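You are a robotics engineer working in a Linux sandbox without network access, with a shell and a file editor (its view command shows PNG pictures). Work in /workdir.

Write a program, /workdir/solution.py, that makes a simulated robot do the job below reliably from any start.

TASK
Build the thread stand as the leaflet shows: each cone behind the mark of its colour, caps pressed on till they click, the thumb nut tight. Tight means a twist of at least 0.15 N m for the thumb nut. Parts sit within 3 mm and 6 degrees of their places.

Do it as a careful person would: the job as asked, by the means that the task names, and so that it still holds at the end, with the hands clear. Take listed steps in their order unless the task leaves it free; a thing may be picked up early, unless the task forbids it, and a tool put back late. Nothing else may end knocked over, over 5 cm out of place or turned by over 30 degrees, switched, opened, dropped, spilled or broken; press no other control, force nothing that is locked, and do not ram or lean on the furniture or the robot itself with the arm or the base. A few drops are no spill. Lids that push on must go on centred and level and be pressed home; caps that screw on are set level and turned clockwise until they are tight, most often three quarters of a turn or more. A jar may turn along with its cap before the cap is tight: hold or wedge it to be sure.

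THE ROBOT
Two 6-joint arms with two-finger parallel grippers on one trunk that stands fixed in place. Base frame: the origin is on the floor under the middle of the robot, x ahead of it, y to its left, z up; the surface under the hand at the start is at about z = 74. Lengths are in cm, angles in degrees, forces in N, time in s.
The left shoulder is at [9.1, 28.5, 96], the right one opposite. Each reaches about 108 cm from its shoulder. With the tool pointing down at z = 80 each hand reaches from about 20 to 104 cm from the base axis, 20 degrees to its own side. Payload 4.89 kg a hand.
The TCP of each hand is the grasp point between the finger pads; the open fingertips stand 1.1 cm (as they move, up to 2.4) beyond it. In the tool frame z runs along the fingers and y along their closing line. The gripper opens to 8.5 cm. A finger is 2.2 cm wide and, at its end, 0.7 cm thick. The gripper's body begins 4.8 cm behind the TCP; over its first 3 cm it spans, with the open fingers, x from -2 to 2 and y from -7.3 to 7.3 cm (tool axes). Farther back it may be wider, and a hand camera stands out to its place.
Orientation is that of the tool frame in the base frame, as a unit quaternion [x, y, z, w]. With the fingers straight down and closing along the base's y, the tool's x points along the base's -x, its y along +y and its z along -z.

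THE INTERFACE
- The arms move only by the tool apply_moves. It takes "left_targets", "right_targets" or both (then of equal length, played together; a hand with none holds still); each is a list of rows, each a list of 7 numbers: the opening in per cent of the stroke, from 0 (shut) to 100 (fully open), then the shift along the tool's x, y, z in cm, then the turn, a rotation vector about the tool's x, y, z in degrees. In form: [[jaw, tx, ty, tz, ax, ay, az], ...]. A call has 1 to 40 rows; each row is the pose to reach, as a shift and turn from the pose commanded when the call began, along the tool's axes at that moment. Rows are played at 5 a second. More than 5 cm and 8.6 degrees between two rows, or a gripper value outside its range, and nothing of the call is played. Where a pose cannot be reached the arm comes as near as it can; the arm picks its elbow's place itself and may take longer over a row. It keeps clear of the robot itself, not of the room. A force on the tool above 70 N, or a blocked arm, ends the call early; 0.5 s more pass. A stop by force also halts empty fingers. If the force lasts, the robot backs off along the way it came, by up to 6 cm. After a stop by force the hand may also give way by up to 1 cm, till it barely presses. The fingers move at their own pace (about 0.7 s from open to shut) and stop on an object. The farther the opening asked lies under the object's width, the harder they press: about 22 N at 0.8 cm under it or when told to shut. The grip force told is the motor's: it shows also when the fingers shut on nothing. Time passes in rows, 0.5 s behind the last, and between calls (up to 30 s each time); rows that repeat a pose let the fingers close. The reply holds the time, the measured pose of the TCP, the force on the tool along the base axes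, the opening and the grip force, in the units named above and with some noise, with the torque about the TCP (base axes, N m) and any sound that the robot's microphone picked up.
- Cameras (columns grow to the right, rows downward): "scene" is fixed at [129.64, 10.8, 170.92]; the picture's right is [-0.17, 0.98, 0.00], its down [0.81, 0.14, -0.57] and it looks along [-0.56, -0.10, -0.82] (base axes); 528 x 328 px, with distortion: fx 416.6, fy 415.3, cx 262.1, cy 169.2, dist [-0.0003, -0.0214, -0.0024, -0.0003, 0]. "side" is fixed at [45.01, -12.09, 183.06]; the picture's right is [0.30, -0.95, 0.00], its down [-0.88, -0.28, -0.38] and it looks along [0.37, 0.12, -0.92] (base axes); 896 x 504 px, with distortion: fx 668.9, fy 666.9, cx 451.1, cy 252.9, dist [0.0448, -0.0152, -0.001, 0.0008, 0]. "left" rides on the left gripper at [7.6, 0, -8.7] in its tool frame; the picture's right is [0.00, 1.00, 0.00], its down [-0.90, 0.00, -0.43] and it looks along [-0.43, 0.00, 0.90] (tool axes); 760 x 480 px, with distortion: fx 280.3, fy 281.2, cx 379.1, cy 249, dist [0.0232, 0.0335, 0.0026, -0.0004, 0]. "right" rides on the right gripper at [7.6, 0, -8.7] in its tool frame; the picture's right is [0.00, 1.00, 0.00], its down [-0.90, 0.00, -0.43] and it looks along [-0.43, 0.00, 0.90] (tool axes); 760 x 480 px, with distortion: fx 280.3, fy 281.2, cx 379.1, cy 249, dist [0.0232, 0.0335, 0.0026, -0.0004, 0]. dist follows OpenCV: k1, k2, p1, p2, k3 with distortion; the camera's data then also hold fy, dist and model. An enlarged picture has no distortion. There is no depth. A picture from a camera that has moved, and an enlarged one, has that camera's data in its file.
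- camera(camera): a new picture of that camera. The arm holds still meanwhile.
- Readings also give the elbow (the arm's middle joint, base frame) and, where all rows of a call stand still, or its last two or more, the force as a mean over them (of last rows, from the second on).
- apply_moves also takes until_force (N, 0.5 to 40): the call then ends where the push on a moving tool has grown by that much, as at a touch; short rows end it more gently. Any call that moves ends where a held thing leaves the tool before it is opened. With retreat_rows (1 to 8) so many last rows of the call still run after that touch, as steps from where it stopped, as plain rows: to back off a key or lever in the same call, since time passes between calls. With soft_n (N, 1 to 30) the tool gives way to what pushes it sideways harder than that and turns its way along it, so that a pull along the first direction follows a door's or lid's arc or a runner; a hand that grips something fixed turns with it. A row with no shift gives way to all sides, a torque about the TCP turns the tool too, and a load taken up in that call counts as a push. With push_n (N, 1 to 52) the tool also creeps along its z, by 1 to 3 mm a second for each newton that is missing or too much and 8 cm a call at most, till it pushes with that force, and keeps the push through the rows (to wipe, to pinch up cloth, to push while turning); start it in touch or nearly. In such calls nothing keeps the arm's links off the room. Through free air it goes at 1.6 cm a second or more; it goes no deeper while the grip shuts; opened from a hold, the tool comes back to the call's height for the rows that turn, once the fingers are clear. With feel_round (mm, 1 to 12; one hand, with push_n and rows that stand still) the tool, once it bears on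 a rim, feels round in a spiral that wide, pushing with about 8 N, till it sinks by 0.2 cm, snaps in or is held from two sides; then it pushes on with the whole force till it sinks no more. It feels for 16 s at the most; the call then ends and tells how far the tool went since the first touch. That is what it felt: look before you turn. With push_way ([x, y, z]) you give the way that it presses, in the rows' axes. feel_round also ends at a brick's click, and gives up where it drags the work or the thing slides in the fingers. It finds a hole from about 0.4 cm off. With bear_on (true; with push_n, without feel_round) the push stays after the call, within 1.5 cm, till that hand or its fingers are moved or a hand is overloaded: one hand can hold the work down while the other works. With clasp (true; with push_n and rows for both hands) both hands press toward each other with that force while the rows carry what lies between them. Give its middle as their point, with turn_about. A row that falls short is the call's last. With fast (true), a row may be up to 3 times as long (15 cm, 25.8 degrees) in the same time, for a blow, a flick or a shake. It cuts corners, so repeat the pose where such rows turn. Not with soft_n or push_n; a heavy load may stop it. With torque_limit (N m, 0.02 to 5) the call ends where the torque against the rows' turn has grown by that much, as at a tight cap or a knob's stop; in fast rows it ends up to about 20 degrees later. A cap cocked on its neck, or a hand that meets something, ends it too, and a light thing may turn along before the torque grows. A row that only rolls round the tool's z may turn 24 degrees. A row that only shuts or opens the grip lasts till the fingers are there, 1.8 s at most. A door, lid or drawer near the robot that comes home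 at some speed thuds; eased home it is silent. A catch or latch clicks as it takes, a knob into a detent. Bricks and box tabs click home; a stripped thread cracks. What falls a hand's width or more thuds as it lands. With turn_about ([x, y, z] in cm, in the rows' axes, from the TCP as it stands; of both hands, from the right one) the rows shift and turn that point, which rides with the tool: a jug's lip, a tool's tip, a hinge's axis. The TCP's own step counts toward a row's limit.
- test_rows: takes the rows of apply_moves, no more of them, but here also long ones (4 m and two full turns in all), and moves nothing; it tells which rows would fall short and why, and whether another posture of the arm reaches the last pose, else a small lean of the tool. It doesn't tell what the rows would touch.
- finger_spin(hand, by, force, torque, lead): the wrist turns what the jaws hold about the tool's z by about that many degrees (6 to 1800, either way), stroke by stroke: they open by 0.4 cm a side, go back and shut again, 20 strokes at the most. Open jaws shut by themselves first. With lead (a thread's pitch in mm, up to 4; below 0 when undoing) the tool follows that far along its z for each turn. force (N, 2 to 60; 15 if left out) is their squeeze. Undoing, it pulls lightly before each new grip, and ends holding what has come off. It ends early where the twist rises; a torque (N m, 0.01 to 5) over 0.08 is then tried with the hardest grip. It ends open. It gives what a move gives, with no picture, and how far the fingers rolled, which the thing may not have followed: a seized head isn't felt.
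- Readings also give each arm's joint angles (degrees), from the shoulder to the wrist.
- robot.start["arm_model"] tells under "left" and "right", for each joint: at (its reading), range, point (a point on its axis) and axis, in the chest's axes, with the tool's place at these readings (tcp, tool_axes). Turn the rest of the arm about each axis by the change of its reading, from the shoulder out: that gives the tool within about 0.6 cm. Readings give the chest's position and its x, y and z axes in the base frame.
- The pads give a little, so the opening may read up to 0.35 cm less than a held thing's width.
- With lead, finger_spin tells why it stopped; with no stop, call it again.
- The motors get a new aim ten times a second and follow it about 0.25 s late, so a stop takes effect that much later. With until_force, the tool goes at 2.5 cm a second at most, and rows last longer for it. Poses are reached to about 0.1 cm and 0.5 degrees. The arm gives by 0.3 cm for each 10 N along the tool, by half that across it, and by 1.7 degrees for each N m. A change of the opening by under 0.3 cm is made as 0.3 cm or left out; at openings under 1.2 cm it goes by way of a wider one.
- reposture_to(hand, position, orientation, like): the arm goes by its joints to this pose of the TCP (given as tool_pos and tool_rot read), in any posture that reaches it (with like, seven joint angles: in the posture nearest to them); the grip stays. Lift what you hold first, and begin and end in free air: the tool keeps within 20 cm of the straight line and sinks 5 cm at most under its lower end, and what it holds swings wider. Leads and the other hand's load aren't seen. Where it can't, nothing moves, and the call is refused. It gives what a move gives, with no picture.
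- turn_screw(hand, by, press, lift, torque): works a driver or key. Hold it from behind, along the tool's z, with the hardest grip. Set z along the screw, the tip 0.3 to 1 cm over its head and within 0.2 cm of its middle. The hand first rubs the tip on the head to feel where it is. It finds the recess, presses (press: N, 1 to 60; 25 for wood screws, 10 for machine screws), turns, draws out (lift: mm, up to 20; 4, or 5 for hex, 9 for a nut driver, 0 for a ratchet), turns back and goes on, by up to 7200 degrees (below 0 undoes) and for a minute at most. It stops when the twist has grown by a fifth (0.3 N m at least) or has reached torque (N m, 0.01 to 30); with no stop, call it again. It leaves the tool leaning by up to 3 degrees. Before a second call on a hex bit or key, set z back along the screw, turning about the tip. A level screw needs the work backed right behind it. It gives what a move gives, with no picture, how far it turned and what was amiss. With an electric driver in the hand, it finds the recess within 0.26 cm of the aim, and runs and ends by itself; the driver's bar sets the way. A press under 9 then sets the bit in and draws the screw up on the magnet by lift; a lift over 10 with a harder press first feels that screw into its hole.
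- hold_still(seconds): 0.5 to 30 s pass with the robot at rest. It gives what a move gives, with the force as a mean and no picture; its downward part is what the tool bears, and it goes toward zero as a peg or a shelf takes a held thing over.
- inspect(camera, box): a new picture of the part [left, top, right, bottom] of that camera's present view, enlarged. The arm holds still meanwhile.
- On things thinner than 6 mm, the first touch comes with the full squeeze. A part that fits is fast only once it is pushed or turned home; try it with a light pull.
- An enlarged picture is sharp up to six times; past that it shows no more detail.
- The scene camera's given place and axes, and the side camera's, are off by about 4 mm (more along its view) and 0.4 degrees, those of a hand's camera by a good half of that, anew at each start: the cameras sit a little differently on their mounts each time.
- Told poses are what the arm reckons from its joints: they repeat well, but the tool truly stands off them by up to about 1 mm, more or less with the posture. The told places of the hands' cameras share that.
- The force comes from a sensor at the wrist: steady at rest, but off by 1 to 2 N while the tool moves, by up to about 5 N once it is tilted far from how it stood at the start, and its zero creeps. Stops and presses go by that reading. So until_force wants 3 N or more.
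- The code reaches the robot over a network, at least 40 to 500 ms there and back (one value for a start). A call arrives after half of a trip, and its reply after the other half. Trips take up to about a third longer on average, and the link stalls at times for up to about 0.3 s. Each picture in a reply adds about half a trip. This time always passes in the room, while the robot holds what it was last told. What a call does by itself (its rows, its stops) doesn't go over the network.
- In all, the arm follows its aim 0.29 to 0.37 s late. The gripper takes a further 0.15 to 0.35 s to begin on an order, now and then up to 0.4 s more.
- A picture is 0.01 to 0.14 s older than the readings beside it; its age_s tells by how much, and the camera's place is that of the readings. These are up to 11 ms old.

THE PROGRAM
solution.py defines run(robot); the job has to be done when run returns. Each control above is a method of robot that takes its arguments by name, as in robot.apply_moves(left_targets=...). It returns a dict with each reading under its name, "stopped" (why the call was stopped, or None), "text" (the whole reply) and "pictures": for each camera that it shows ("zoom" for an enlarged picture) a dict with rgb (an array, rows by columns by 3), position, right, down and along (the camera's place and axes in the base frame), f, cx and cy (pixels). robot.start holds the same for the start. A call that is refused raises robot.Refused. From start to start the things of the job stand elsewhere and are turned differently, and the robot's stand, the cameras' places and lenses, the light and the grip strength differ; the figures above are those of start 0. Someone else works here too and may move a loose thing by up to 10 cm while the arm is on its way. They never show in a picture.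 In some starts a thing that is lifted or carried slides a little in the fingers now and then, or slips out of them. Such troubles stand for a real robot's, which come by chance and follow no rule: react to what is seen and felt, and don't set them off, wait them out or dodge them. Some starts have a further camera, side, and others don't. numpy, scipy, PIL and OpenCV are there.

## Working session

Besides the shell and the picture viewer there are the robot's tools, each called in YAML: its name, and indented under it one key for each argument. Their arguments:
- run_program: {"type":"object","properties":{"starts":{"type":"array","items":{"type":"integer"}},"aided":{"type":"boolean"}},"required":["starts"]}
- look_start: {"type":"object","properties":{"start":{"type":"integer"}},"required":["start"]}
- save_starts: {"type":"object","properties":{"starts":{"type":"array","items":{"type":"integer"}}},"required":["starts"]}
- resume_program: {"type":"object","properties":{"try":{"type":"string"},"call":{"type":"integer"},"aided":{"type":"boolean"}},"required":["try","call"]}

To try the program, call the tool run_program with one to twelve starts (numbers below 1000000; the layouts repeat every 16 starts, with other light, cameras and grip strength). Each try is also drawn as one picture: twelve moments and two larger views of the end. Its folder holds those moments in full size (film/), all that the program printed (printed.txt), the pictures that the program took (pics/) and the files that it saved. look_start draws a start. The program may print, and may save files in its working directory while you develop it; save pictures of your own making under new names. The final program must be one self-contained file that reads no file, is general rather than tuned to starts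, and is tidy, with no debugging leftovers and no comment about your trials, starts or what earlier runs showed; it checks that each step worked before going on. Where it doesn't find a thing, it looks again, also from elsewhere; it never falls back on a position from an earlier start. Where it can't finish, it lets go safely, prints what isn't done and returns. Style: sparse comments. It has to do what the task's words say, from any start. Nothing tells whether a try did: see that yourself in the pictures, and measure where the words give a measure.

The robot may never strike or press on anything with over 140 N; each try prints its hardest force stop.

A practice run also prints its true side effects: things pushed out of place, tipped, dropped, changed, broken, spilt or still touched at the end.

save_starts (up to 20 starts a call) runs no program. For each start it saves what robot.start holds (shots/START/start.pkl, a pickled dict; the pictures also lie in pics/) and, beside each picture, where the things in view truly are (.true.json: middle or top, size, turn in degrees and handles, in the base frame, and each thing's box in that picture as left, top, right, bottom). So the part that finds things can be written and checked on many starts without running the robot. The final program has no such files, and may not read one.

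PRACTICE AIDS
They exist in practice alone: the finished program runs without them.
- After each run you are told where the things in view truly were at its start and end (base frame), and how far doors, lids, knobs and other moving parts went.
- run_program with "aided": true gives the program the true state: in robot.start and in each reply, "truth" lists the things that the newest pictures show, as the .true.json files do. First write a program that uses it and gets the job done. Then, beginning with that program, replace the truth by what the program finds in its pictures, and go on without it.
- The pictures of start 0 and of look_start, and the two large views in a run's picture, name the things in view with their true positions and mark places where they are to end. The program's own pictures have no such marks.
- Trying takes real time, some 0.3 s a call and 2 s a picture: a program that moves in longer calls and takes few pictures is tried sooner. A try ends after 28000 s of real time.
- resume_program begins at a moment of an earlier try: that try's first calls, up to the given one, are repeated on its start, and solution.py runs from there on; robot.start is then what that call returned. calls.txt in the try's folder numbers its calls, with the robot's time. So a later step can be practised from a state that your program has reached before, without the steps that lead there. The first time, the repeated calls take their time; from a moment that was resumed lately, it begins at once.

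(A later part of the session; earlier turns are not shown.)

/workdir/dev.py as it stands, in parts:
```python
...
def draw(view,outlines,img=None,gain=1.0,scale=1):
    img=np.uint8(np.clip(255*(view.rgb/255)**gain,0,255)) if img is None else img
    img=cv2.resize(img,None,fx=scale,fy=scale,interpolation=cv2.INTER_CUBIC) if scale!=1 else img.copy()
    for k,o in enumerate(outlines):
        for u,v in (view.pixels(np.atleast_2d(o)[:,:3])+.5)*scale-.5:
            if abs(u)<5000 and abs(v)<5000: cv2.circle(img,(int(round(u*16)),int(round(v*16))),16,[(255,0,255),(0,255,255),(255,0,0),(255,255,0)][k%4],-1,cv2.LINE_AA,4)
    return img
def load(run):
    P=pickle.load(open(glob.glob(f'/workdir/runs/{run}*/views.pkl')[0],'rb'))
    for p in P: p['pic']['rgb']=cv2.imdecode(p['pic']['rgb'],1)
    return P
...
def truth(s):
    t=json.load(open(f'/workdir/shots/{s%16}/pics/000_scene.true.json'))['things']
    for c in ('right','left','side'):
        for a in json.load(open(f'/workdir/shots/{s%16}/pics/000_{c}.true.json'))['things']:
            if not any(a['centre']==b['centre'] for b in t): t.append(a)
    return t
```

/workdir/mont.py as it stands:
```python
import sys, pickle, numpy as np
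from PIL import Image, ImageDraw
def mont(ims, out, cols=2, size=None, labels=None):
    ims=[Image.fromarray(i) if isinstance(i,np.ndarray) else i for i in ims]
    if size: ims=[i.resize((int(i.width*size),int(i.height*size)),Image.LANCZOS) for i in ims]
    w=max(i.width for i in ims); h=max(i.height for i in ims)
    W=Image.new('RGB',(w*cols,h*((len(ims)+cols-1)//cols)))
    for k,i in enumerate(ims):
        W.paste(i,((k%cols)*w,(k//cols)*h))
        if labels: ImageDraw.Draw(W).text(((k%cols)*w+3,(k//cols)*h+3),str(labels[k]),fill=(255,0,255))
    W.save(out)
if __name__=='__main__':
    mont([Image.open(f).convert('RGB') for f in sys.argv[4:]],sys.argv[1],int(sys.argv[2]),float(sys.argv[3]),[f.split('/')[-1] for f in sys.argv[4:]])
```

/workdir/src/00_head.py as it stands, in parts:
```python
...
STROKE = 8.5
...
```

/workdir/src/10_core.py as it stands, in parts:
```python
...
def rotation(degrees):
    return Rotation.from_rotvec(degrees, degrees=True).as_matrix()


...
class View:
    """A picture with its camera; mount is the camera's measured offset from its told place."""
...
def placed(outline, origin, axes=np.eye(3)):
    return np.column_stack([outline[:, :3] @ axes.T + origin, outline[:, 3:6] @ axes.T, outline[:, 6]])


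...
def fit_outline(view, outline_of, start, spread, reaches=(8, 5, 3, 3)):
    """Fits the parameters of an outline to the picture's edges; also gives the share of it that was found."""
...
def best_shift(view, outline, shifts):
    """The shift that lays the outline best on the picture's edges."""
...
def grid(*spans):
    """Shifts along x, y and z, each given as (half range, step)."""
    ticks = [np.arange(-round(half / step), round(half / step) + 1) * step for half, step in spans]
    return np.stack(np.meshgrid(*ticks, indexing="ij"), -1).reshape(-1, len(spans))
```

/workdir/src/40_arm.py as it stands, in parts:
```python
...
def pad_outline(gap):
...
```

```bash
cd /workdir; grep -h cal runs/004_*/log.txt | grep -v PIC; tail -9 runs/004_start3/log.txt; python3 -c "
from dev import *
ims=[]
for s in (1,5,8):
    P=load(f'004_start{s}/../004_start{s}')
    ims+=[P[k]['pic']['rgb'] for k in (3,5,7)]
mont(ims,'v/a.png',3,.8)
"
```

```text
cal False [0. 0. 0. 0. 0. 0.]
cal True [ 0.4  -0.43 -0.5   0.14  0.3   0.74]
cal True [ 0.33 -1.82  1.06 -0.01  0.18  0.4 ]
cal True [ 0.06 -0.26 -3.69 -0.11  0.24  0.5 ]
cal True [3.16 0.96 3.32 0.13 0.3  0.59]
cal True [ 1.48 -0.54 -3.23  0.11  0.24  0.57]
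cal True [-0.22 -2.57 -1.91 -0.    0.06  0.22]
cal True [-0.47  0.21  3.88 -0.13  0.3   0.53]
cal True [-0.75  1.1   3.   -0.1  -0.08 -0.07]
cal True [-0.7  -0.16  2.25 -0.06 -0.23 -0.49]
cal True [-0.47  0.79  1.16  0.09 -0.02  0.43]
cal True [ 1.87 -1.12  1.41 -0.21  0.04 -0.23]
  PIC 2 left over
  PIC 3 left over
  . 22.20 r move<over<run [ 73.98 -37.94  96.98] [-19.9  25.2] g 8.52 F [-0.4 -0.7  0.8] T 0.04 q7 -167.20
  PIC 4 right over
  PIC 5 right over
  . 25.80 l move<run<<module> [ 60.02  42.09 103.99] [34.9 25.3] g 8.52 F [ 0.3 -0.7 -0.7] T 0.04 q7 -156.90
  . 28.60 r move<over<run [72.88 -6.66 96.82] [-5.4 25.1] g 8.52 F [-0.2 -0.4  0.7] T 0.00 q7 -155.80
  PIC 6 right over
  PIC 7 right over
```

View /workdir/v/a.png

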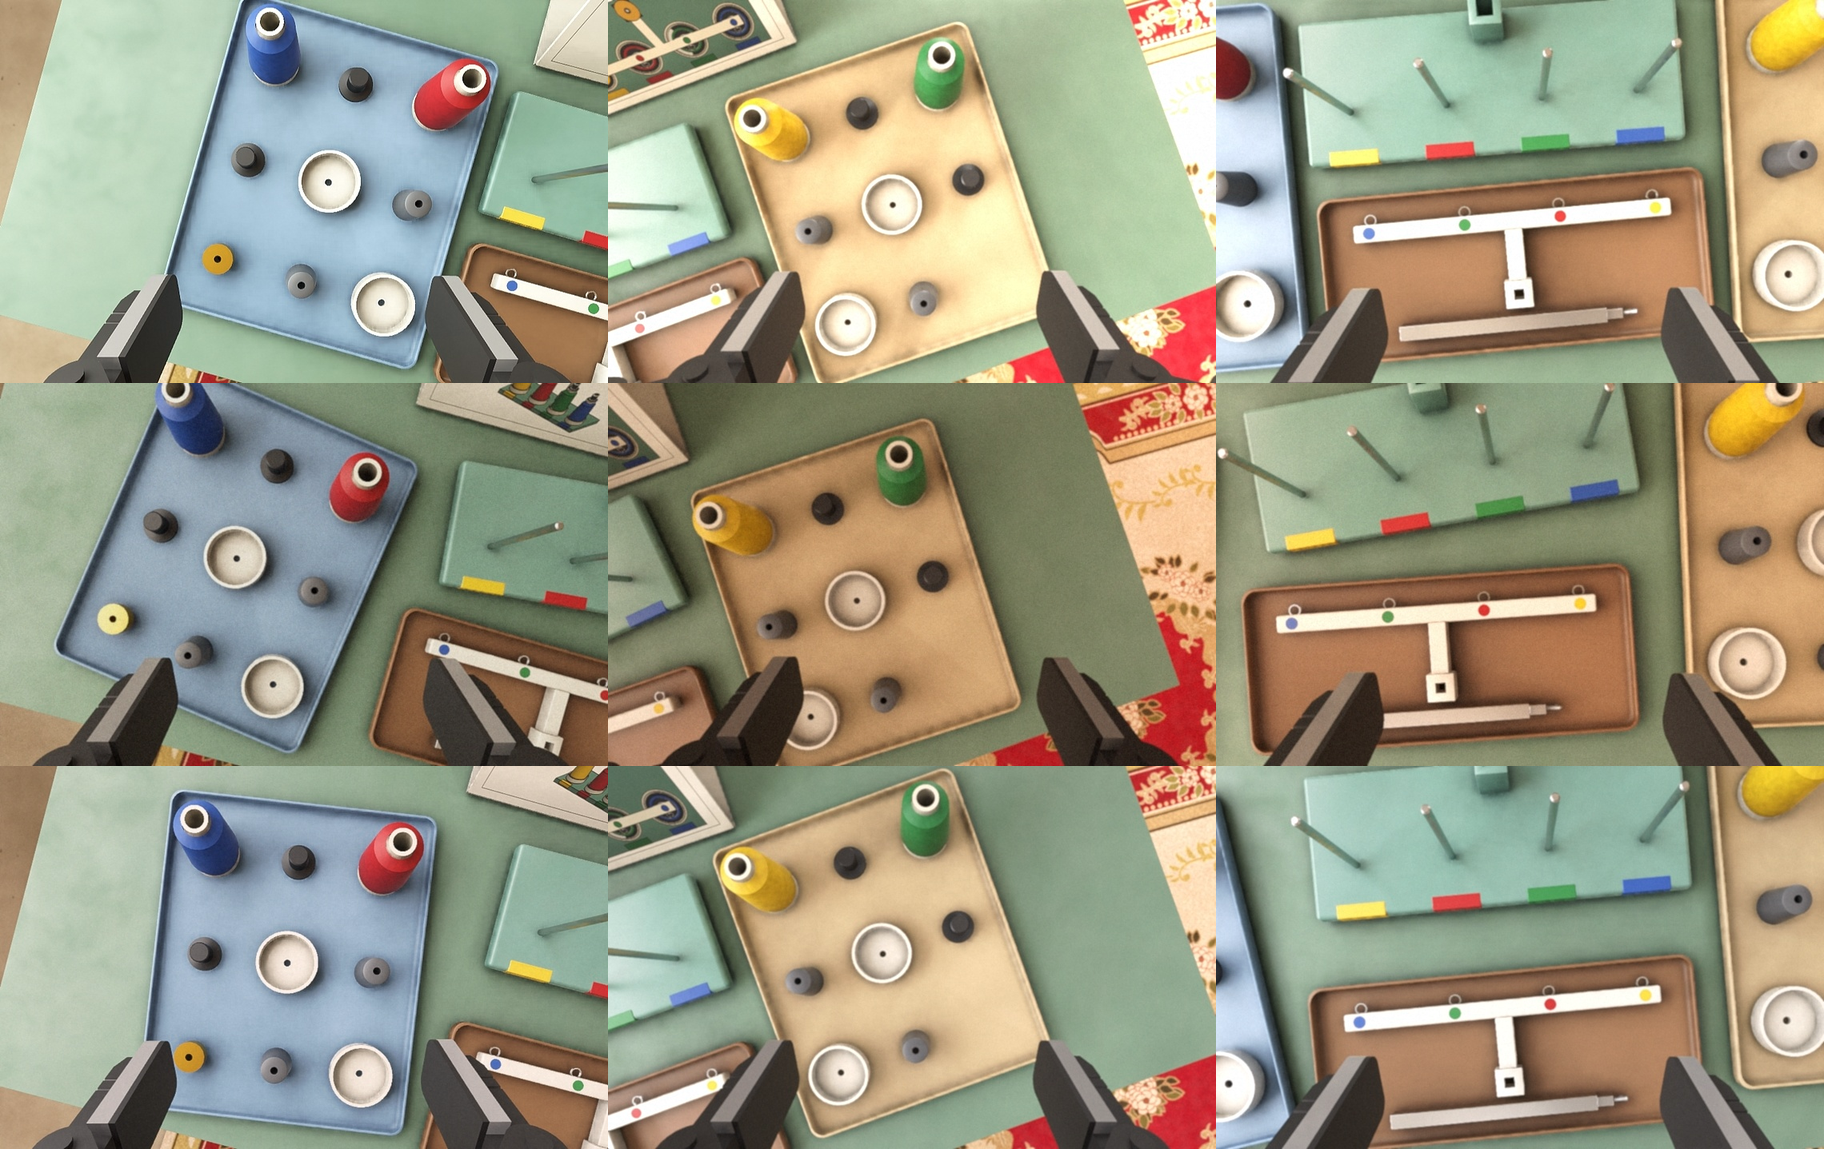

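```bash
cd /workdir && ls -la . src runs && cat build.sh && cat src/00_head.py src/10_core.py
```

```text
.:
total 104
drwxr-xr-x  9 agent agent  4096 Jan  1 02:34 .
drwxr-xr-x 22 root  root   4096 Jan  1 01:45 ..
drwxr-xr-x  2 agent agent  4096 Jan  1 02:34 __pycache__
-rwxr-xr-x  1 agent agent   132 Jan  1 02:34 build.sh
-rw-r--r--  1 agent agent  1338 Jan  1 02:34 dev.py
-rw-r--r--  1 agent agent  3344 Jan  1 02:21 geo0.py
-rw-r--r--  1 agent agent  1696 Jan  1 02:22 kin0.py
-rw-r--r--  1 agent agent  1735 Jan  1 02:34 log_tail.py
-rw-r--r--  1 agent agent   783 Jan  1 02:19 mont.py
drwxr-xr-x  2 agent agent  4096 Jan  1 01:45 pics
drwxr-xr-x 10 agent agent  4096 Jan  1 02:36 runs
drwxr-xr-x 18 agent agent  4096 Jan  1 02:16 shots
-rw-r--r--  1 agent agent 18187 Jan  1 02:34 solution.py
drwxr-xr-x  2 agent agent  4096 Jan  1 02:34 src
drwxr-xr-x  3 agent agent  4096 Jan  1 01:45 start0
-rw-r--r--  1 agent agent  1224 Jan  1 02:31 t1.py
-rw-r--r--  1 agent agent  1083 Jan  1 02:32 t2.py
-rw-r--r--  1 agent agent  2402 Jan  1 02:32 t3.py
drwxr-xr-x  2 agent agent  4096 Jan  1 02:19 v
-rw-r--r--  1 agent agent   577 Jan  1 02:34 x1.py
-rw-r--r--  1 agent agent  3062 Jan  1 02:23 xlib.py

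runs:
total 40
drwxr-xr-x 10 agent agent 4096 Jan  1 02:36 .
drwxr-xr-x  9 agent agent 4096 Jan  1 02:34 ..
drwxr-xr-x  4 agent agent 4096 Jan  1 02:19 002_start0
drwxr-xr-x  4 agent agent 4096 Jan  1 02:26 003_start0
drwxr-xr-x  4 agent agent 4096 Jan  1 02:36 004_start1
drwxr-xr-x  4 agent agent 4096 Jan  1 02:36 004_start13
drwxr-xr-x  4 agent agent 4096 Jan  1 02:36 004_start2
drwxr-xr-x  4 agent agent 4096 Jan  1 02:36 004_start3
drwxr-xr-x  4 agent agent 4096 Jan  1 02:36 004_start5
drwxr-xr-x  4 agent agent 4096 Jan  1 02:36 004_start8

src:
total 32
drwxr-xr-x 2 agent agent 4096 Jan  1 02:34 .
drwxr-xr-x 9 agent agent 4096 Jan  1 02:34 ..
-rw-r--r-- 1 agent agent  844 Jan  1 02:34 00_head.py
-rw-r--r-- 1 agent agent 6350 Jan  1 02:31 10_core.py
-rw-r--r-- 1 agent agent 8681 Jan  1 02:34 40_arm.py
#!/bin/bash
# usage: build.sh [dev tail files]
cd /workdir; cat src/[0-9]*.py "$@" > solution.py; python3 -m py_compile solution.py
"""Builds the overlocker thread stand: cups, holders, cones, caps, mast, thread guide, thumb nut.

The hands work leaning forward with their cameras on top: that reaches the stand, and the
camera then looks down the axis of the part in the fingers. Lengths in cm, angles in degrees.
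"""
import itertools

import cv2
import numpy as np
from scipy.spatial.transform import Rotation

UP = np.array([0.0, 0.0, 1.0])
TABLE = 74.0
FLOOR = TABLE + 0.4
DECK = TABLE + 1.0
PIN_TOP = TABLE + 10.1
SOCKET_TOP = TABLE + 4.0
CLEAR = PIN_TOP + 2.5
PIN_PLACES = (11.7, 3.9, -3.9, -11.7)
SOCKET_BEHIND = 6.45
STROKE = 8.5
LEAN = 40.0
HUES = {"red": 355.0, "yellow": 48.0, "green": 132.0, "blue": 222.0}


class Setback(Exception):
    """A step went wrong in a way that another attempt may mend."""


class GiveUp(Exception):
    """The job cannot go on."""


def unit(v):
    return v / (np.linalg.norm(v, axis=-1, keepdims=True) + 1e-12)


def rotation(degrees):
    return Rotation.from_rotvec(degrees, degrees=True).as_matrix()


def yawed(degrees):
    return rotation([0.0, 0.0, degrees])


def wrap(degrees):
    return (degrees + 180.0) % 360.0 - 180.0


def at(xy, z):
    return np.array([xy[0], xy[1], z], float)


def apart(a, b):
    return float(np.hypot(a[0] - b[0], a[1] - b[1]))


# ---------------------------------------------------------------- pictures

class View:
    """A picture with its camera; mount is the camera's measured offset from its told place."""

    def __init__(self, picture, mount=(0.0,) * 6):
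        told = np.column_stack([picture["right"], picture["down"], picture["along"]])
        self.axes = told @ rotation(mount[3:])
        self.eye = np.array(picture["position"]) + told @ mount[:3]
        self.focal = np.array([picture["f"], picture.get("fy", picture["f"])])
        self.centre = np.array([picture["cx"], picture["cy"]])
        self.dist = picture.get("dist", np.zeros(5))
        self.rgb = cv2.GaussianBlur(np.float32(picture["rgb"]), (0, 0), 0.8)
        self.log = np.log(self.rgb + 20.0)

    def pixels(self, points):
        local = (np.asarray(points) - self.eye) @ self.axes
        x, y = np.moveaxis(local[..., :2] / np.maximum(local[..., 2:], 0.1), -1, 0)
        k1, k2, p1, p2 = self.dist[:4]
        r2 = np.minimum(x * x + y * y, 4.0)
        gain = 1 + k1 * r2 + k2 * r2 * r2
        u = x * gain + 2 * p1 * x * y + p2 * (r2 + 2 * x * x)
        v = y * gain + 2 * p2 * x * y + p1 * (r2 + 2 * y * y)
        return np.stack([u, v], -1) * self.focal + self.centre

    def scale(self, point):
        """Pixels per cm at a point."""
        return self.focal[0] / max((point - self.eye) @ self.axes[:, 2], 1.0)

    def shows(self, points):
        uv = self.pixels(points)
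        return np.all((uv > 2) & (uv < np.array(self.rgb.shape[1::-1]) - 3), -1)

    def sample(self, image, uv):
        return cv2.remap(image, np.float32(uv), None, cv2.INTER_LINEAR, borderMode=cv2.BORDER_REPLICATE)

    def colour(self, points):
        return np.median(self.sample(self.rgb, self.pixels(points)[None])[0], 0)


def ring(radius, height=0.0, count=48, sign=0):
    """Outline rows: point, direction, and the sign of the step in brightness towards its left (0: any)."""
    a = np.arange(count) * 2 * np.pi / count
    zero = np.zeros(count)
    return np.column_stack([radius * np.cos(a), radius * np.sin(a), zero + height,
                            -np.sin(a), np.cos(a), zero, zero + sign])


def line(start, end, count=12, sign=0):
    start, end = np.array(start, float), np.array(end, float)
    points = start + np.outer((np.arange(count) + 0.5) / count, end - start)
    return np.column_stack([points, np.tile(unit(end - start), (count, 1)), np.full(count, sign)])


def square(half, height=0.0, count=10, sign=0):
    corners = [(half, -half, height), (half, half, height), (-half, half, height), (-half, -half, height)]
    return np.vstack([line(corners[k - 1], corners[k], count, sign) for k in range(4)])


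def placed(outline, origin, axes=np.eye(3)):
    return np.column_stack([outline[:, :3] @ axes.T + origin, outline[:, 3:6] @ axes.T, outline[:, 6]])


def edge_profiles(view, outline, reach):
    """Strength of the picture's edges across each outline point, from -reach to reach pixels."""
    uv = view.pixels(outline[:, :3])
    along = unit(view.pixels(outline[:, :3] + 0.01 * outline[:, 3:6]) - uv)
    normal = np.column_stack([along[:, 1], -along[:, 0]])
    steps = np.arange(-reach - 1, reach + 2)
    across = uv[:, None] + steps[None, :, None] * normal[:, None]
    values = sum(view.sample(view.log, across + k * along[:, None]) for k in (-1.5, 0, 1.5)) / 3
    change = (values[:, 2:] - values[:, :-2]) / 2
    sign = outline[:, 6:7]
    strength = np.where(sign == 0, np.sqrt(np.mean(change ** 2, 2)), np.maximum(sign * change.mean(2), 0))
    return strength * view.shows(outline[:, :3])[:, None], normal


def fit_outline(view, outline_of, start, spread, reaches=(8, 5, 3, 3)):
    """Fits the parameters of an outline to the picture's edges; also gives the share of it that was found."""
    start, spread = np.array(start, float), np.array(spread, float)
    x = start.copy()
    for reach in reaches:
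        outline = outline_of(x)
        strength, normal = edge_profiles(view, outline, reach + 1)
        steps = np.arange(-reach, reach + 1)
        peak = 1 + np.argmax(strength[:, 1:-1] * np.exp(-0.5 * (steps / reach) ** 2), 1)
        before, top, after = (strength[np.arange(len(peak)), peak + k] for k in (-1, 0, 1))
        offset = steps[peak - 1] + np.clip((after - before) / (2 * (2 * top - before - after) + 1e-9), -0.5, 0.5)
        trust = top ** 2 / (top ** 2 + 0.02 ** 2) * (top >= np.maximum(before, after))
        uv = view.pixels(outline[:, :3])
        slopes = np.column_stack([np.sum((view.pixels(outline_of(x + 0.01 * d)[:, :3]) - uv) * normal, 1) * 100
                                  for d in np.diag(spread)])
        step = np.zeros(len(x))
        for width in np.geomspace(reach, 0.3 + 0.15 * reach, 6):
            weight = trust / (1 + ((offset - slopes @ step) / width) ** 2) ** 2 / 4
            step = np.linalg.solve(slopes.T @ (weight[:, None] * slopes) + np.eye(len(x)),
                                   slopes.T @ (weight * offset) - (x - start) / spread)
        x += step * spread
    return x, float(np.mean((np.abs(offset - slopes @ step) < 1.5) & (trust > 0.2)))


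def best_shift(view, outline, shifts):
    """The shift that lays the outline best on the picture's edges."""
    uv = view.pixels(outline[:, :3])
    moved = view.pixels(outline[None, :, :3] + shifts[:, None]) - uv
    reach = int(np.abs(moved).max() * 1.5) + 2
    strength, normal = edge_profiles(view, outline, reach)
    strength = strength / (strength + 0.04)
    index = np.rint(np.sum(moved * normal, 2)).astype(int) + reach
    return shifts[np.argmax(strength[np.arange(len(outline)), index].sum(1))]


def grid(*spans):
    """Shifts along x, y and z, each given as (half range, step)."""
    ticks = [np.arange(-round(half / step), round(half / step) + 1) * step for half, step in spans]
    return np.stack(np.meshgrid(*ticks, indexing="ij"), -1).reshape(-1, len(spans))
```

```bash
cd /workdir && cat src/40_arm.py && cat log_tail.py x1.py dev.py mont.py
```

```text
# ---------------------------------------------------------------- arms

def attitude(heading, lean):
    """Tool axes with the camera on the side of the heading and the fingers leaning that way."""
    return yawed(heading) @ rotation([0.0, -lean, 0.0]) @ np.diag([1.0, -1.0, -1.0])


def angles(axes):
    heading = np.degrees(np.arctan2(axes[0, 1], -axes[1, 1]))
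    return heading, np.degrees(np.arctan2(axes[:, 2] @ yawed(heading)[:, 0], -axes[2, 2]))


def fingertip(gap):
    """How far the fingertips stand beyond the TCP."""
    return np.sqrt(5.715 ** 2 - (gap / 2 - 0.6) ** 2) - 3.298


def corner(gap, lean=LEAN):
    """The pads' lowest corner in the tool frame."""
    return np.array([-1.1 * np.sign(lean), 0.0, fingertip(gap)])


def pad_outline(gap):
    tip, rows = fingertip(gap), []
    for side in (1, -1):
        face = gap / 2 + 0.04
        inner, outer = side * (face + 0.14), side * (face + 0.65)
        rows += [line((1.1, inner, tip - 3.6), (1.1, inner, tip - 0.7), 16, -side),
                 line((1.1, outer, tip - 3.6), (1.1, outer, tip - 0.7), 16),
                 line((1.1, inner, tip - 3.75), (1.1, outer, tip - 3.75), 8),
                 line((1.0, inner, tip - 0.23), (1.0, outer, tip - 0.23), 8),
                 line((-1.1, side * face, tip - 3.4), (-1.1, side * face, tip - 0.8), 16)]
    return np.vstack(rows)


def hand_balls(gap):
    """Balls (x, y, z, radius) in the tool frame that cover the hand."""
    tip, half = fingertip(gap), gap / 2
    shut = 1 - gap / STROKE
    knuckle = (half + 2.5, tip - 5.1)
    links = [((half + 0.35, tip - 0.3), (half + 0.35, tip - 3.5), 0.75, 0.4),
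             ((half + 0.9, tip - 1.7), (half + 1.1, tip - 4.0), 0.4, 0.55),
             ((half + 0.9, tip - 4.3), knuckle, 0.8, 0.65),
             (knuckle, (6.2 - 0.7 * shut, -8.7 + 2.35 * shut), 0.8, 0.65),
             ((half + 0.75, tip - 4.45), (1.3, -7.75), 1.35, 0.65)]
    balls = [(x * wide, side * y, z, radius) for start, end, wide, radius in links
             for y, z in np.linspace(start, end, 6) for x in (-1, 0, 1) for side in (-1, 1)]
    balls += [(0, y, -8.2, 2.2) for y in (-2, 0, 2)] + [(0, 0, z, 4.3) for z in np.arange(-11.5, -27, -3)]
    return np.array(balls + [(8.3, 0, -10.2, 2.6)])


class Arm:
    def __init__(self, robot, side):
        self.robot, self.side = robot, side
        self.outward = 1 if side == "left" else -1
        start = robot.start
        self.root = np.array(start["chest position"]) + start["arm_model"][side]["point"][0]
        self.read(start)
        self.opening = STROKE
        self.mount = np.zeros(6)
        picture = start["pictures"][side]
        self.lens = dict(picture, position=(picture["position"] - self.pos) @ self.axes,
                         **{name: picture[name] @ self.axes for name in ("right", "down", "along")})

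    def read(self, reply):
        self.reply = reply
        self.pos = np.array(reply[self.side + "_tool_pos"], float)
        self.axes = Rotation.from_quat(reply[self.side + "_tool_rot"]).as_matrix()
        self.gap = reply[self.side + "_finger_gap"]
        self.force = np.array(reply.get(self.side + "_mean force", reply[self.side + "_ft_force"]))

    def point(self, local):
        return self.pos + self.axes @ local

    def posture(self, pos, axes):
        """The arm's bearing, the room left to its full stretch, and the room left to its last joint's stop."""
        wrist = pos - 24.2 * axes[:, 2] - self.root
        offset = np.arcsin(min(1.0, 13.4 / np.hypot(*wrist[:2])))
        bearing = np.degrees(np.arctan2(wrist[1], wrist[0]) + self.outward * offset)
        ahead, across = yawed(bearing).T[:2]
        link = unit(np.cross(axes[:, 2], across))
        forearm_end = wrist - 10.0 * link
        roll = np.degrees(np.arccos(np.clip(-link @ axes[:, 0], -1, 1)))
        return bearing, 81.7 - np.hypot(forearm_end @ ahead, forearm_end[2]), 175.0 - roll

    def wound(self, pos, axes):
        """The heading, counted the way round that the wrist can turn."""
        bearing = self.posture(pos, axes)[0]
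        return bearing + self.outward * ((self.outward * (angles(axes)[0] - bearing)) % 360.0)

    def leg(self, start, end, pace):
        (pos0, axes0), (pos1, axes1) = start, end
        first = np.array([self.wound(pos0, axes0), angles(axes0)[1]])
        last = np.array([self.wound(pos1, axes1), angles(axes1)[1]])
        twist0, twist1 = (Rotation.from_matrix(attitude(*a).T @ axes).as_rotvec(degrees=True)
                          for a, axes in ((first, axes0), (last, axes1)))
        turn = np.linalg.norm(last - first) + np.linalg.norm(twist1 - twist0)
        count = int(max(np.linalg.norm(pos1 - pos0) / pace, turn / 8.0)) + 1
        return [(pos0 + t * (pos1 - pos0), attitude(*(first + t * (last - first))) @ rotation(twist0 + t * (twist1 - twist0)))
                for t in np.arange(1, count + 1) / count]

    def send(self, rows, **options):
        rows = [[100.0 * gap / STROKE] + [float(v) for v in row] for gap, *row in rows]
        self.read(self.robot.apply_moves(**{self.side + "_targets": rows}, **options))
        return self.reply["stopped"]

    def row(self, pos, axes, origin):
        turn = Rotation.from_matrix(origin[1].T @ axes).as_rotvec(degrees=True)
        return [self.opening, *((pos - origin[0]) @ origin[1]), *turn]

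    def follow(self, *stations, pace=4.0, **options):
        """Moves through poses (position, axes); tells why it stopped short, if it did."""
        origin = (self.pos, self.axes)
        path = [pose for start, end in zip((origin,) + stations, stations) for pose in self.leg(start, end, pace)]
        while path:
            rows = list(itertools.takewhile(lambda row: np.linalg.norm(row[4:]) < 170,
                                            (self.row(*pose, origin) for pose in path[:39])))
            origin, path = path[len(rows) - 1], path[len(rows):]
            stopped = self.send(rows + rows[-1:], **options)
            if stopped:
                return stopped
        return None

    def move(self, *stations, pace=4.0):
        stopped = self.follow(*stations, pace=pace)
        if stopped or np.linalg.norm(self.pos - stations[-1][0]) > 1.5:
            raise Setback(f"the {self.side} arm stopped short: {stopped or 'out of reach'}")

    def settle(self, local, goal, axes, within=0.03):
        """Brings a point that rides with the tool exactly to a goal."""
        for _ in range(5):
            askew = Rotation.from_matrix(self.axes.T @ axes).magnitude() > np.radians(0.3)
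            if not askew and np.linalg.norm(self.point(local) - goal) < within:
                break
            aim = axes if askew else self.axes
            self.move((goal - aim @ local, aim), pace=2.0)

    def probe(self, shift, force, pace=0.5):
        """A straight move that ends at a touch; tells whether it did."""
        return self.follow((self.pos + shift, self.axes), pace=pace, until_force=force) is not None

    def grip(self, gap):
        self.opening = float(np.clip(gap, 0.0, STROKE))
        self.send([[self.opening, 0, 0, 0, 0, 0, 0]] * 2)

    def look(self, points=None, margin=1.0):
        """A picture from the hand, enlarged around these points if there are any."""
        if points is None:
            return View(self.robot.camera(camera=self.side)["pictures"][self.side], self.mount)
        lens = View(self.lens, self.mount)
        local = (np.atleast_2d(points) - self.pos) @ self.axes
        uv = lens.pixels(local)
        size = np.array(lens.rgb.shape[1::-1], float)
        share = np.clip(np.max((np.ptp(uv, axis=0) + 2 * margin * lens.scale(local.mean(0))) / size), 1 / 6, 0.95)
        low = np.clip((uv.min(0) + uv.max(0) - share * size) / 2, 0, (1 - share) * size)
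        box = [int(v) for v in np.r_[low, low + share * size]]
        return View(self.robot.inspect(camera=self.side, box=box)["pictures"]["zoom"], self.mount)

    def calibrate(self):
        """Measures how the camera truly sits, from the open fingers in its picture."""
        pads = pad_outline(STROKE)
        view = self.look(placed(pads, self.pos, self.axes)[:, :3], 0.8)
        shift = best_shift(view, placed(pads, self.pos, self.axes), grid(*[(0.9, 0.06)] * 3))
        x, found = fit_outline(view, lambda x: placed(pads, self.pos + x[:3], rotation(x[3:]) @ self.axes),
                               np.r_[shift, 0, 0, 0], [0.3] * 3 + [0.15] * 3, (6, 4, 3, 2))
        if found > 0.6:
            back = rotation(-x[3:])
            eye = self.pos + back @ (view.eye - self.pos - x[:3])
            self.mount = np.r_[(eye - view.eye) @ view.axes, -x[3:] @ view.axes]
        return found > 0.6




import pickle as _pk
_LOG=open('log.txt','w'); _PICS=[]
np.set_printoptions(precision=2,suppress=True,linewidth=200)
def note(*a):
    _LOG.write(' '.join(('%.2f'%x if isinstance(x,float) else str(x)) for x in a)+'\n'); _LOG.flush()
_read=Arm.read
def _rd(self,reply):
    _read(self,reply)
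    import sys as _s
    f=_s._getframe(1); names=[]
    while f and len(names)<4:
        if f.f_code.co_name not in ('send','follow'): names.append(f.f_code.co_name)
        f=f.f_back
    extra=[l[:160] for l in reply['text'].split('\n') if not l.startswith(('left_','right_','chest','clock','left joints','right joints'))]
    extra=[('TOUCH' if 'changed by as much' in l else l) for l in extra]
    note('  .',reply['clock'],self.side[0],'<'.join(names[:3]),self.pos,np.round(angles(self.axes),1),'g',self.gap,'F',np.round(self.force,1),'T',reply[self.side+'_wrist_torque'][2],'q7',reply[self.side+'_joint angles'][6],*extra)
Arm.read=_rd
_look=Arm.look
def _lk(self,*a,**k):
    import sys as _s
    v=_look(self,*a,**k)
    who=_s._getframe(1).f_code.co_name
    note('  PIC',len(_PICS),self.side,who)
    _PICS.append(dict(who=who,side=self.side,pos=self.pos,axes=self.axes,gap=self.gap,mount=self.mount.copy(),pic=v.picture,held=getattr(self,'held',None)))
    return v
Arm.look=_lk
_vi=View.__init__
def _v(self,picture,*a,**k):
    _vi(self,picture,*a,**k); self.picture=picture
View.__init__=_v
def dump():
    out=[]
    for p in _PICS:
        q=dict(p); q['pic']={k:(v if k!='rgb' else cv2.imencode('.jpg',v,[1,95])[1]) for k,v in p['pic'].items()}
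        if q['held'] is not None and not isinstance(q['held'],(tuple,np.ndarray)): q['held']=dict(vars(q['held']))
        out.append(q)
    _pk.dump(out,open('views.pkl','wb'))
def run(robot):
    L,R=Arm(robot,'left'),Arm(robot,'right')
    for a in (L,R): note('cal',a.calibrate(),a.mount*10)
    def over(a,x,y,h,z=108):
        ax=attitude(h,25); a.move((np.array([x,y,z])-ax@[7.6,0,-8.7],ax))
        a.look(); a.look([[x+dx,y+dy,75] for dx in (-12,17) for dy in (-15,15)],0)
    L.move((np.array([60,35,104.]),L.axes)); R.move((np.array([60,-35,104.]),R.axes))
    L.move((L.pos,attitude(25,0))); R.move((R.pos,attitude(-25,0)))
    over(L,77,26,15); over(R,77,-39,-20); L.move((np.array([60,42,104.]),attitude(35,25)));over(R,76,-7,-5)
    dump()
import pickle, json, glob, sys, time
import numpy as np, cv2
from scipy.spatial.transform import Rotation
from mont import mont
np.set_printoptions(precision=3,suppress=True,linewidth=200)
for f in sorted(glob.glob('/workdir/src/[0-8]*.py')): exec(compile(open(f).read(),f,'exec'))
def draw(view,outlines,img=None,gain=1.0,scale=1):
    img=np.uint8(np.clip(255*(view.rgb/255)**gain,0,255)) if img is None else img
    img=cv2.resize(img,None,fx=scale,fy=scale,interpolation=cv2.INTER_CUBIC) if scale!=1 else img.copy()
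    for k,o in enumerate(outlines):
        for u,v in (view.pixels(np.atleast_2d(o)[:,:3])+.5)*scale-.5:
            if abs(u)<5000 and abs(v)<5000: cv2.circle(img,(int(round(u*16)),int(round(v*16))),16,[(255,0,255),(0,255,255),(255,0,0),(255,255,0)][k%4],-1,cv2.LINE_AA,4)
    return img
def load(run):
    P=pickle.load(open(glob.glob(f'/workdir/runs/{run}*/views.pkl')[0],'rb'))
    for p in P: p['pic']['rgb']=cv2.imdecode(p['pic']['rgb'],1)
    return P
def vw(p): return View(p['pic'],p['mount'])
def truth(s):
    t=json.load(open(f'/workdir/shots/{s%16}/pics/000_scene.true.json'))['things']
    for c in ('right','left','side'):
        for a in json.load(open(f'/workdir/shots/{s%16}/pics/000_{c}.true.json'))['things']:
            if not any(a['centre']==b['centre'] for b in t): t.append(a)
    return t
import sys, pickle, numpy as np
from PIL import Image, ImageDraw
def mont(ims, out, cols=2, size=None, labels=None):
    ims=[Image.fromarray(i) if isinstance(i,np.ndarray) else i for i in ims]
    if size: ims=[i.resize((int(i.width*size),int(i.height*size)),Image.LANCZOS) for i in ims]
    w=max(i.width for i in ims); h=max(i.height for i in ims)
    W=Image.new('RGB',(w*cols,h*((len(ims)+cols-1)//cols)))
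    for k,i in enumerate(ims):
        W.paste(i,((k%cols)*w,(k//cols)*h))
        if labels: ImageDraw.Draw(W).text(((k%cols)*w+3,(k//cols)*h+3),str(labels[k]),fill=(255,0,255))
    W.save(out)
if __name__=='__main__':
    mont([Image.open(f).convert('RGB') for f in sys.argv[4:]],sys.argv[1],int(sys.argv[2]),float(sys.argv[3]),[f.split('/')[-1] for f in sys.argv[4:]])
```

View /workdir/start0/pics/000_scene.png

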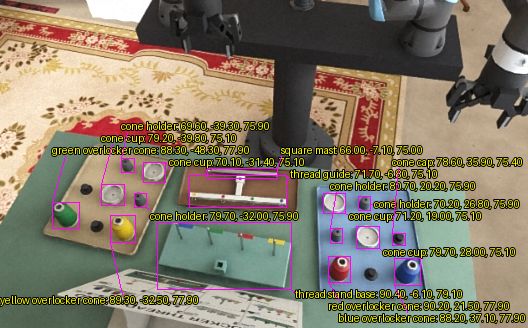

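View /workdir/start0/pics/000_side.png

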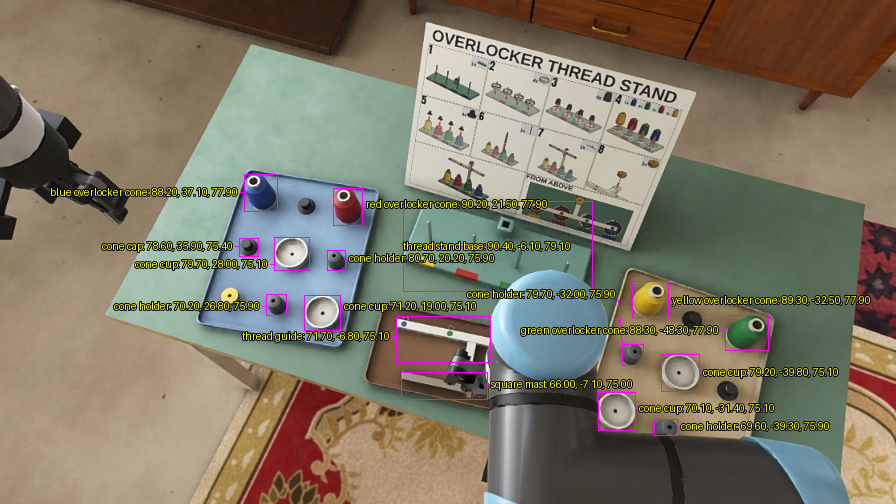

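```bash
cd /workdir && sed -i "s#runs/{run}\*/views#runs/{run}/views#" dev.py && cat > t4.py <<'E'
from dev import *
P=load('004_start1')
ims=[]
for p in P[:2]:
    view=View(p['pic']); pads=pad_outline(STROKE)
    shift = best_shift(view, placed(pads, p['pos'], p['axes']), grid(*[(0.9, 0.06)] * 3))
    x, found = fit_outline(view, lambda x: placed(pads, p['pos'] + x[:3], rotation(x[3:]) @ p['axes']),np.r_[shift, 0, 0, 0], [0.3] * 3 + [0.15] * 3, (6, 4, 3, 2))
    print(shift,x,found,view.rgb.shape)
    ims.append(draw(view,[placed(pads, p['pos'] + x[:3], rotation(x[3:]) @ p['axes'])],gain=0.6))
mont(ims,'v/a.png',1)
for s in range(1):
    for t in truth(s): print(t)
E
python3 t4.py; nproc
```

```text
[-0.06  0.18  0.9 ] [-0.082  0.207  0.857  0.012  0.007 -0.003] 0.609375 (479, 760, 3)
[ 0.06 -0.06  0.  ] [ 0.063 -0.041 -0.025 -0.059 -0.012  0.053] 0.78125 (479, 760, 3)
{'name': 'thread stand base', 'centre': [90.4, -6.1, 79.1], 'size': [31.0, 11.8, 10.2], 'yaw': -91.0, 'tilt': 0, 'foot_top_z': [74.0, 84.1], 'box': [157, 222, 291, 289]}
{'name': 'cone cup', 'centre': [71.2, 19.0, 75.1], 'size': [5.8, 5.8, 1.4], 'yaw': -82.0, 'tilt': 0, 'foot_top_z': [74.4, 75.8], 'box': [323, 193, 345, 213]}
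{'name': 'cone holder', 'centre': [70.2, 26.8, 75.9], 'size': [3.0, 2.9, 3.0], 'yaw': -82.0, 'tilt': 0, 'foot_top_z': [74.4, 77.4], 'box': [358, 196, 370, 210]}
{'name': 'yellow overlocker cone', 'centre': [89.3, -32.5, 77.9], 'size': [4.8, 4.8, 7.0], 'yaw': -93.0, 'tilt': 0, 'foot_top_z': [74.4, 81.4], 'box': [110, 215, 135, 242]}
{'name': 'cone cup', 'centre': [79.7, 28.0, 75.1], 'size': [5.8, 5.8, 1.4], 'yaw': -82.0, 'tilt': 0, 'foot_top_z': [74.4, 75.8], 'box': [356, 226, 379, 248]}
{'name': 'cone holder', 'centre': [80.7, 20.2, 75.9], 'size': [3.0, 2.9, 3.0], 'yaw': -82.0, 'tilt': 0, 'foot_top_z': [74.4, 77.4], 'box': [330, 228, 342, 243]}
{'name': 'red overlocker cone', 'centre': [90.2, 21.5, 77.9], 'size': [4.8, 4.8, 7.0], 'yaw': -82.0, 'tilt': 0, 'foot_top_z': [74.4, 81.4], 'box': [328, 256, 350, 282]}
{'name': 'cone cup', 'centre': [70.1, -31.4, 75.1], 'size': [5.8, 5.8, 1.4], 'yaw': -93.0, 'tilt': 0, 'foot_top_z': [74.4, 75.8], 'box': [143, 162, 165, 182]}
{'name': 'cone holder', 'centre': [79.7, -32.0, 75.9], 'size': [3.0, 2.9, 3.0], 'yaw': -93.0, 'tilt': 0, 'foot_top_z': [74.4, 77.4], 'box': [134, 193, 146, 207]}
{'name': 'green overlocker cone', 'centre': [88.3, -48.3, 77.9], 'size': [4.8, 4.8, 7.0], 'yaw': -93.0, 'tilt': 0, 'foot_top_z': [74.4, 81.4], 'box': [52, 202, 79, 228]}
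{'name': 'cone cup', 'centre': [79.2, -39.8, 75.1], 'size': [5.8, 5.8, 1.4], 'yaw': -93.0, 'tilt': 0, 'foot_top_z': [74.4, 75.8], 'box': [101, 184, 124, 205]}
{'name': 'cone holder', 'centre': [69.6, -39.3, 75.9], 'size': [3.0, 2.9, 3.0], 'yaw': -93.0, 'tilt': 0, 'foot_top_z': [74.4, 77.4], 'box': [121, 158, 134, 172]}
{'name': 'blue overlocker cone', 'centre': [88.2, 37.1, 77.9], 'size': [4.8, 4.8, 7.0], 'yaw': -82.0, 'tilt': 0, 'foot_top_z': [74.4, 81.4], 'box': [394, 258, 420, 285]}
{'name': 'square mast', 'centre': [66.0, -7.1, 75.0], 'size': [1.2, 1.2, 19.7], 'yaw': 44.0, 'tilt': 90, 'foot_top_z': [74.4, 75.6], 'box': [207, 168, 277, 178]}
{'name': 'thread guide', 'centre': [71.7, -6.8, 75.1], 'size': [26.0, 8.7, 1.4], 'yaw': 95.0, 'tilt': 0, 'foot_top_z': [74.4, 75.8], 'box': [189, 175, 286, 207]}
{'name': 'cone cap', 'centre': [78.6, 35.9, 75.4], 'size': [3.2, 3.2, 2.0], 'yaw': -82.0, 'tilt': 0, 'foot_top_z': [74.4, 76.4], 'box': [392, 233, 405, 245]}
2
```

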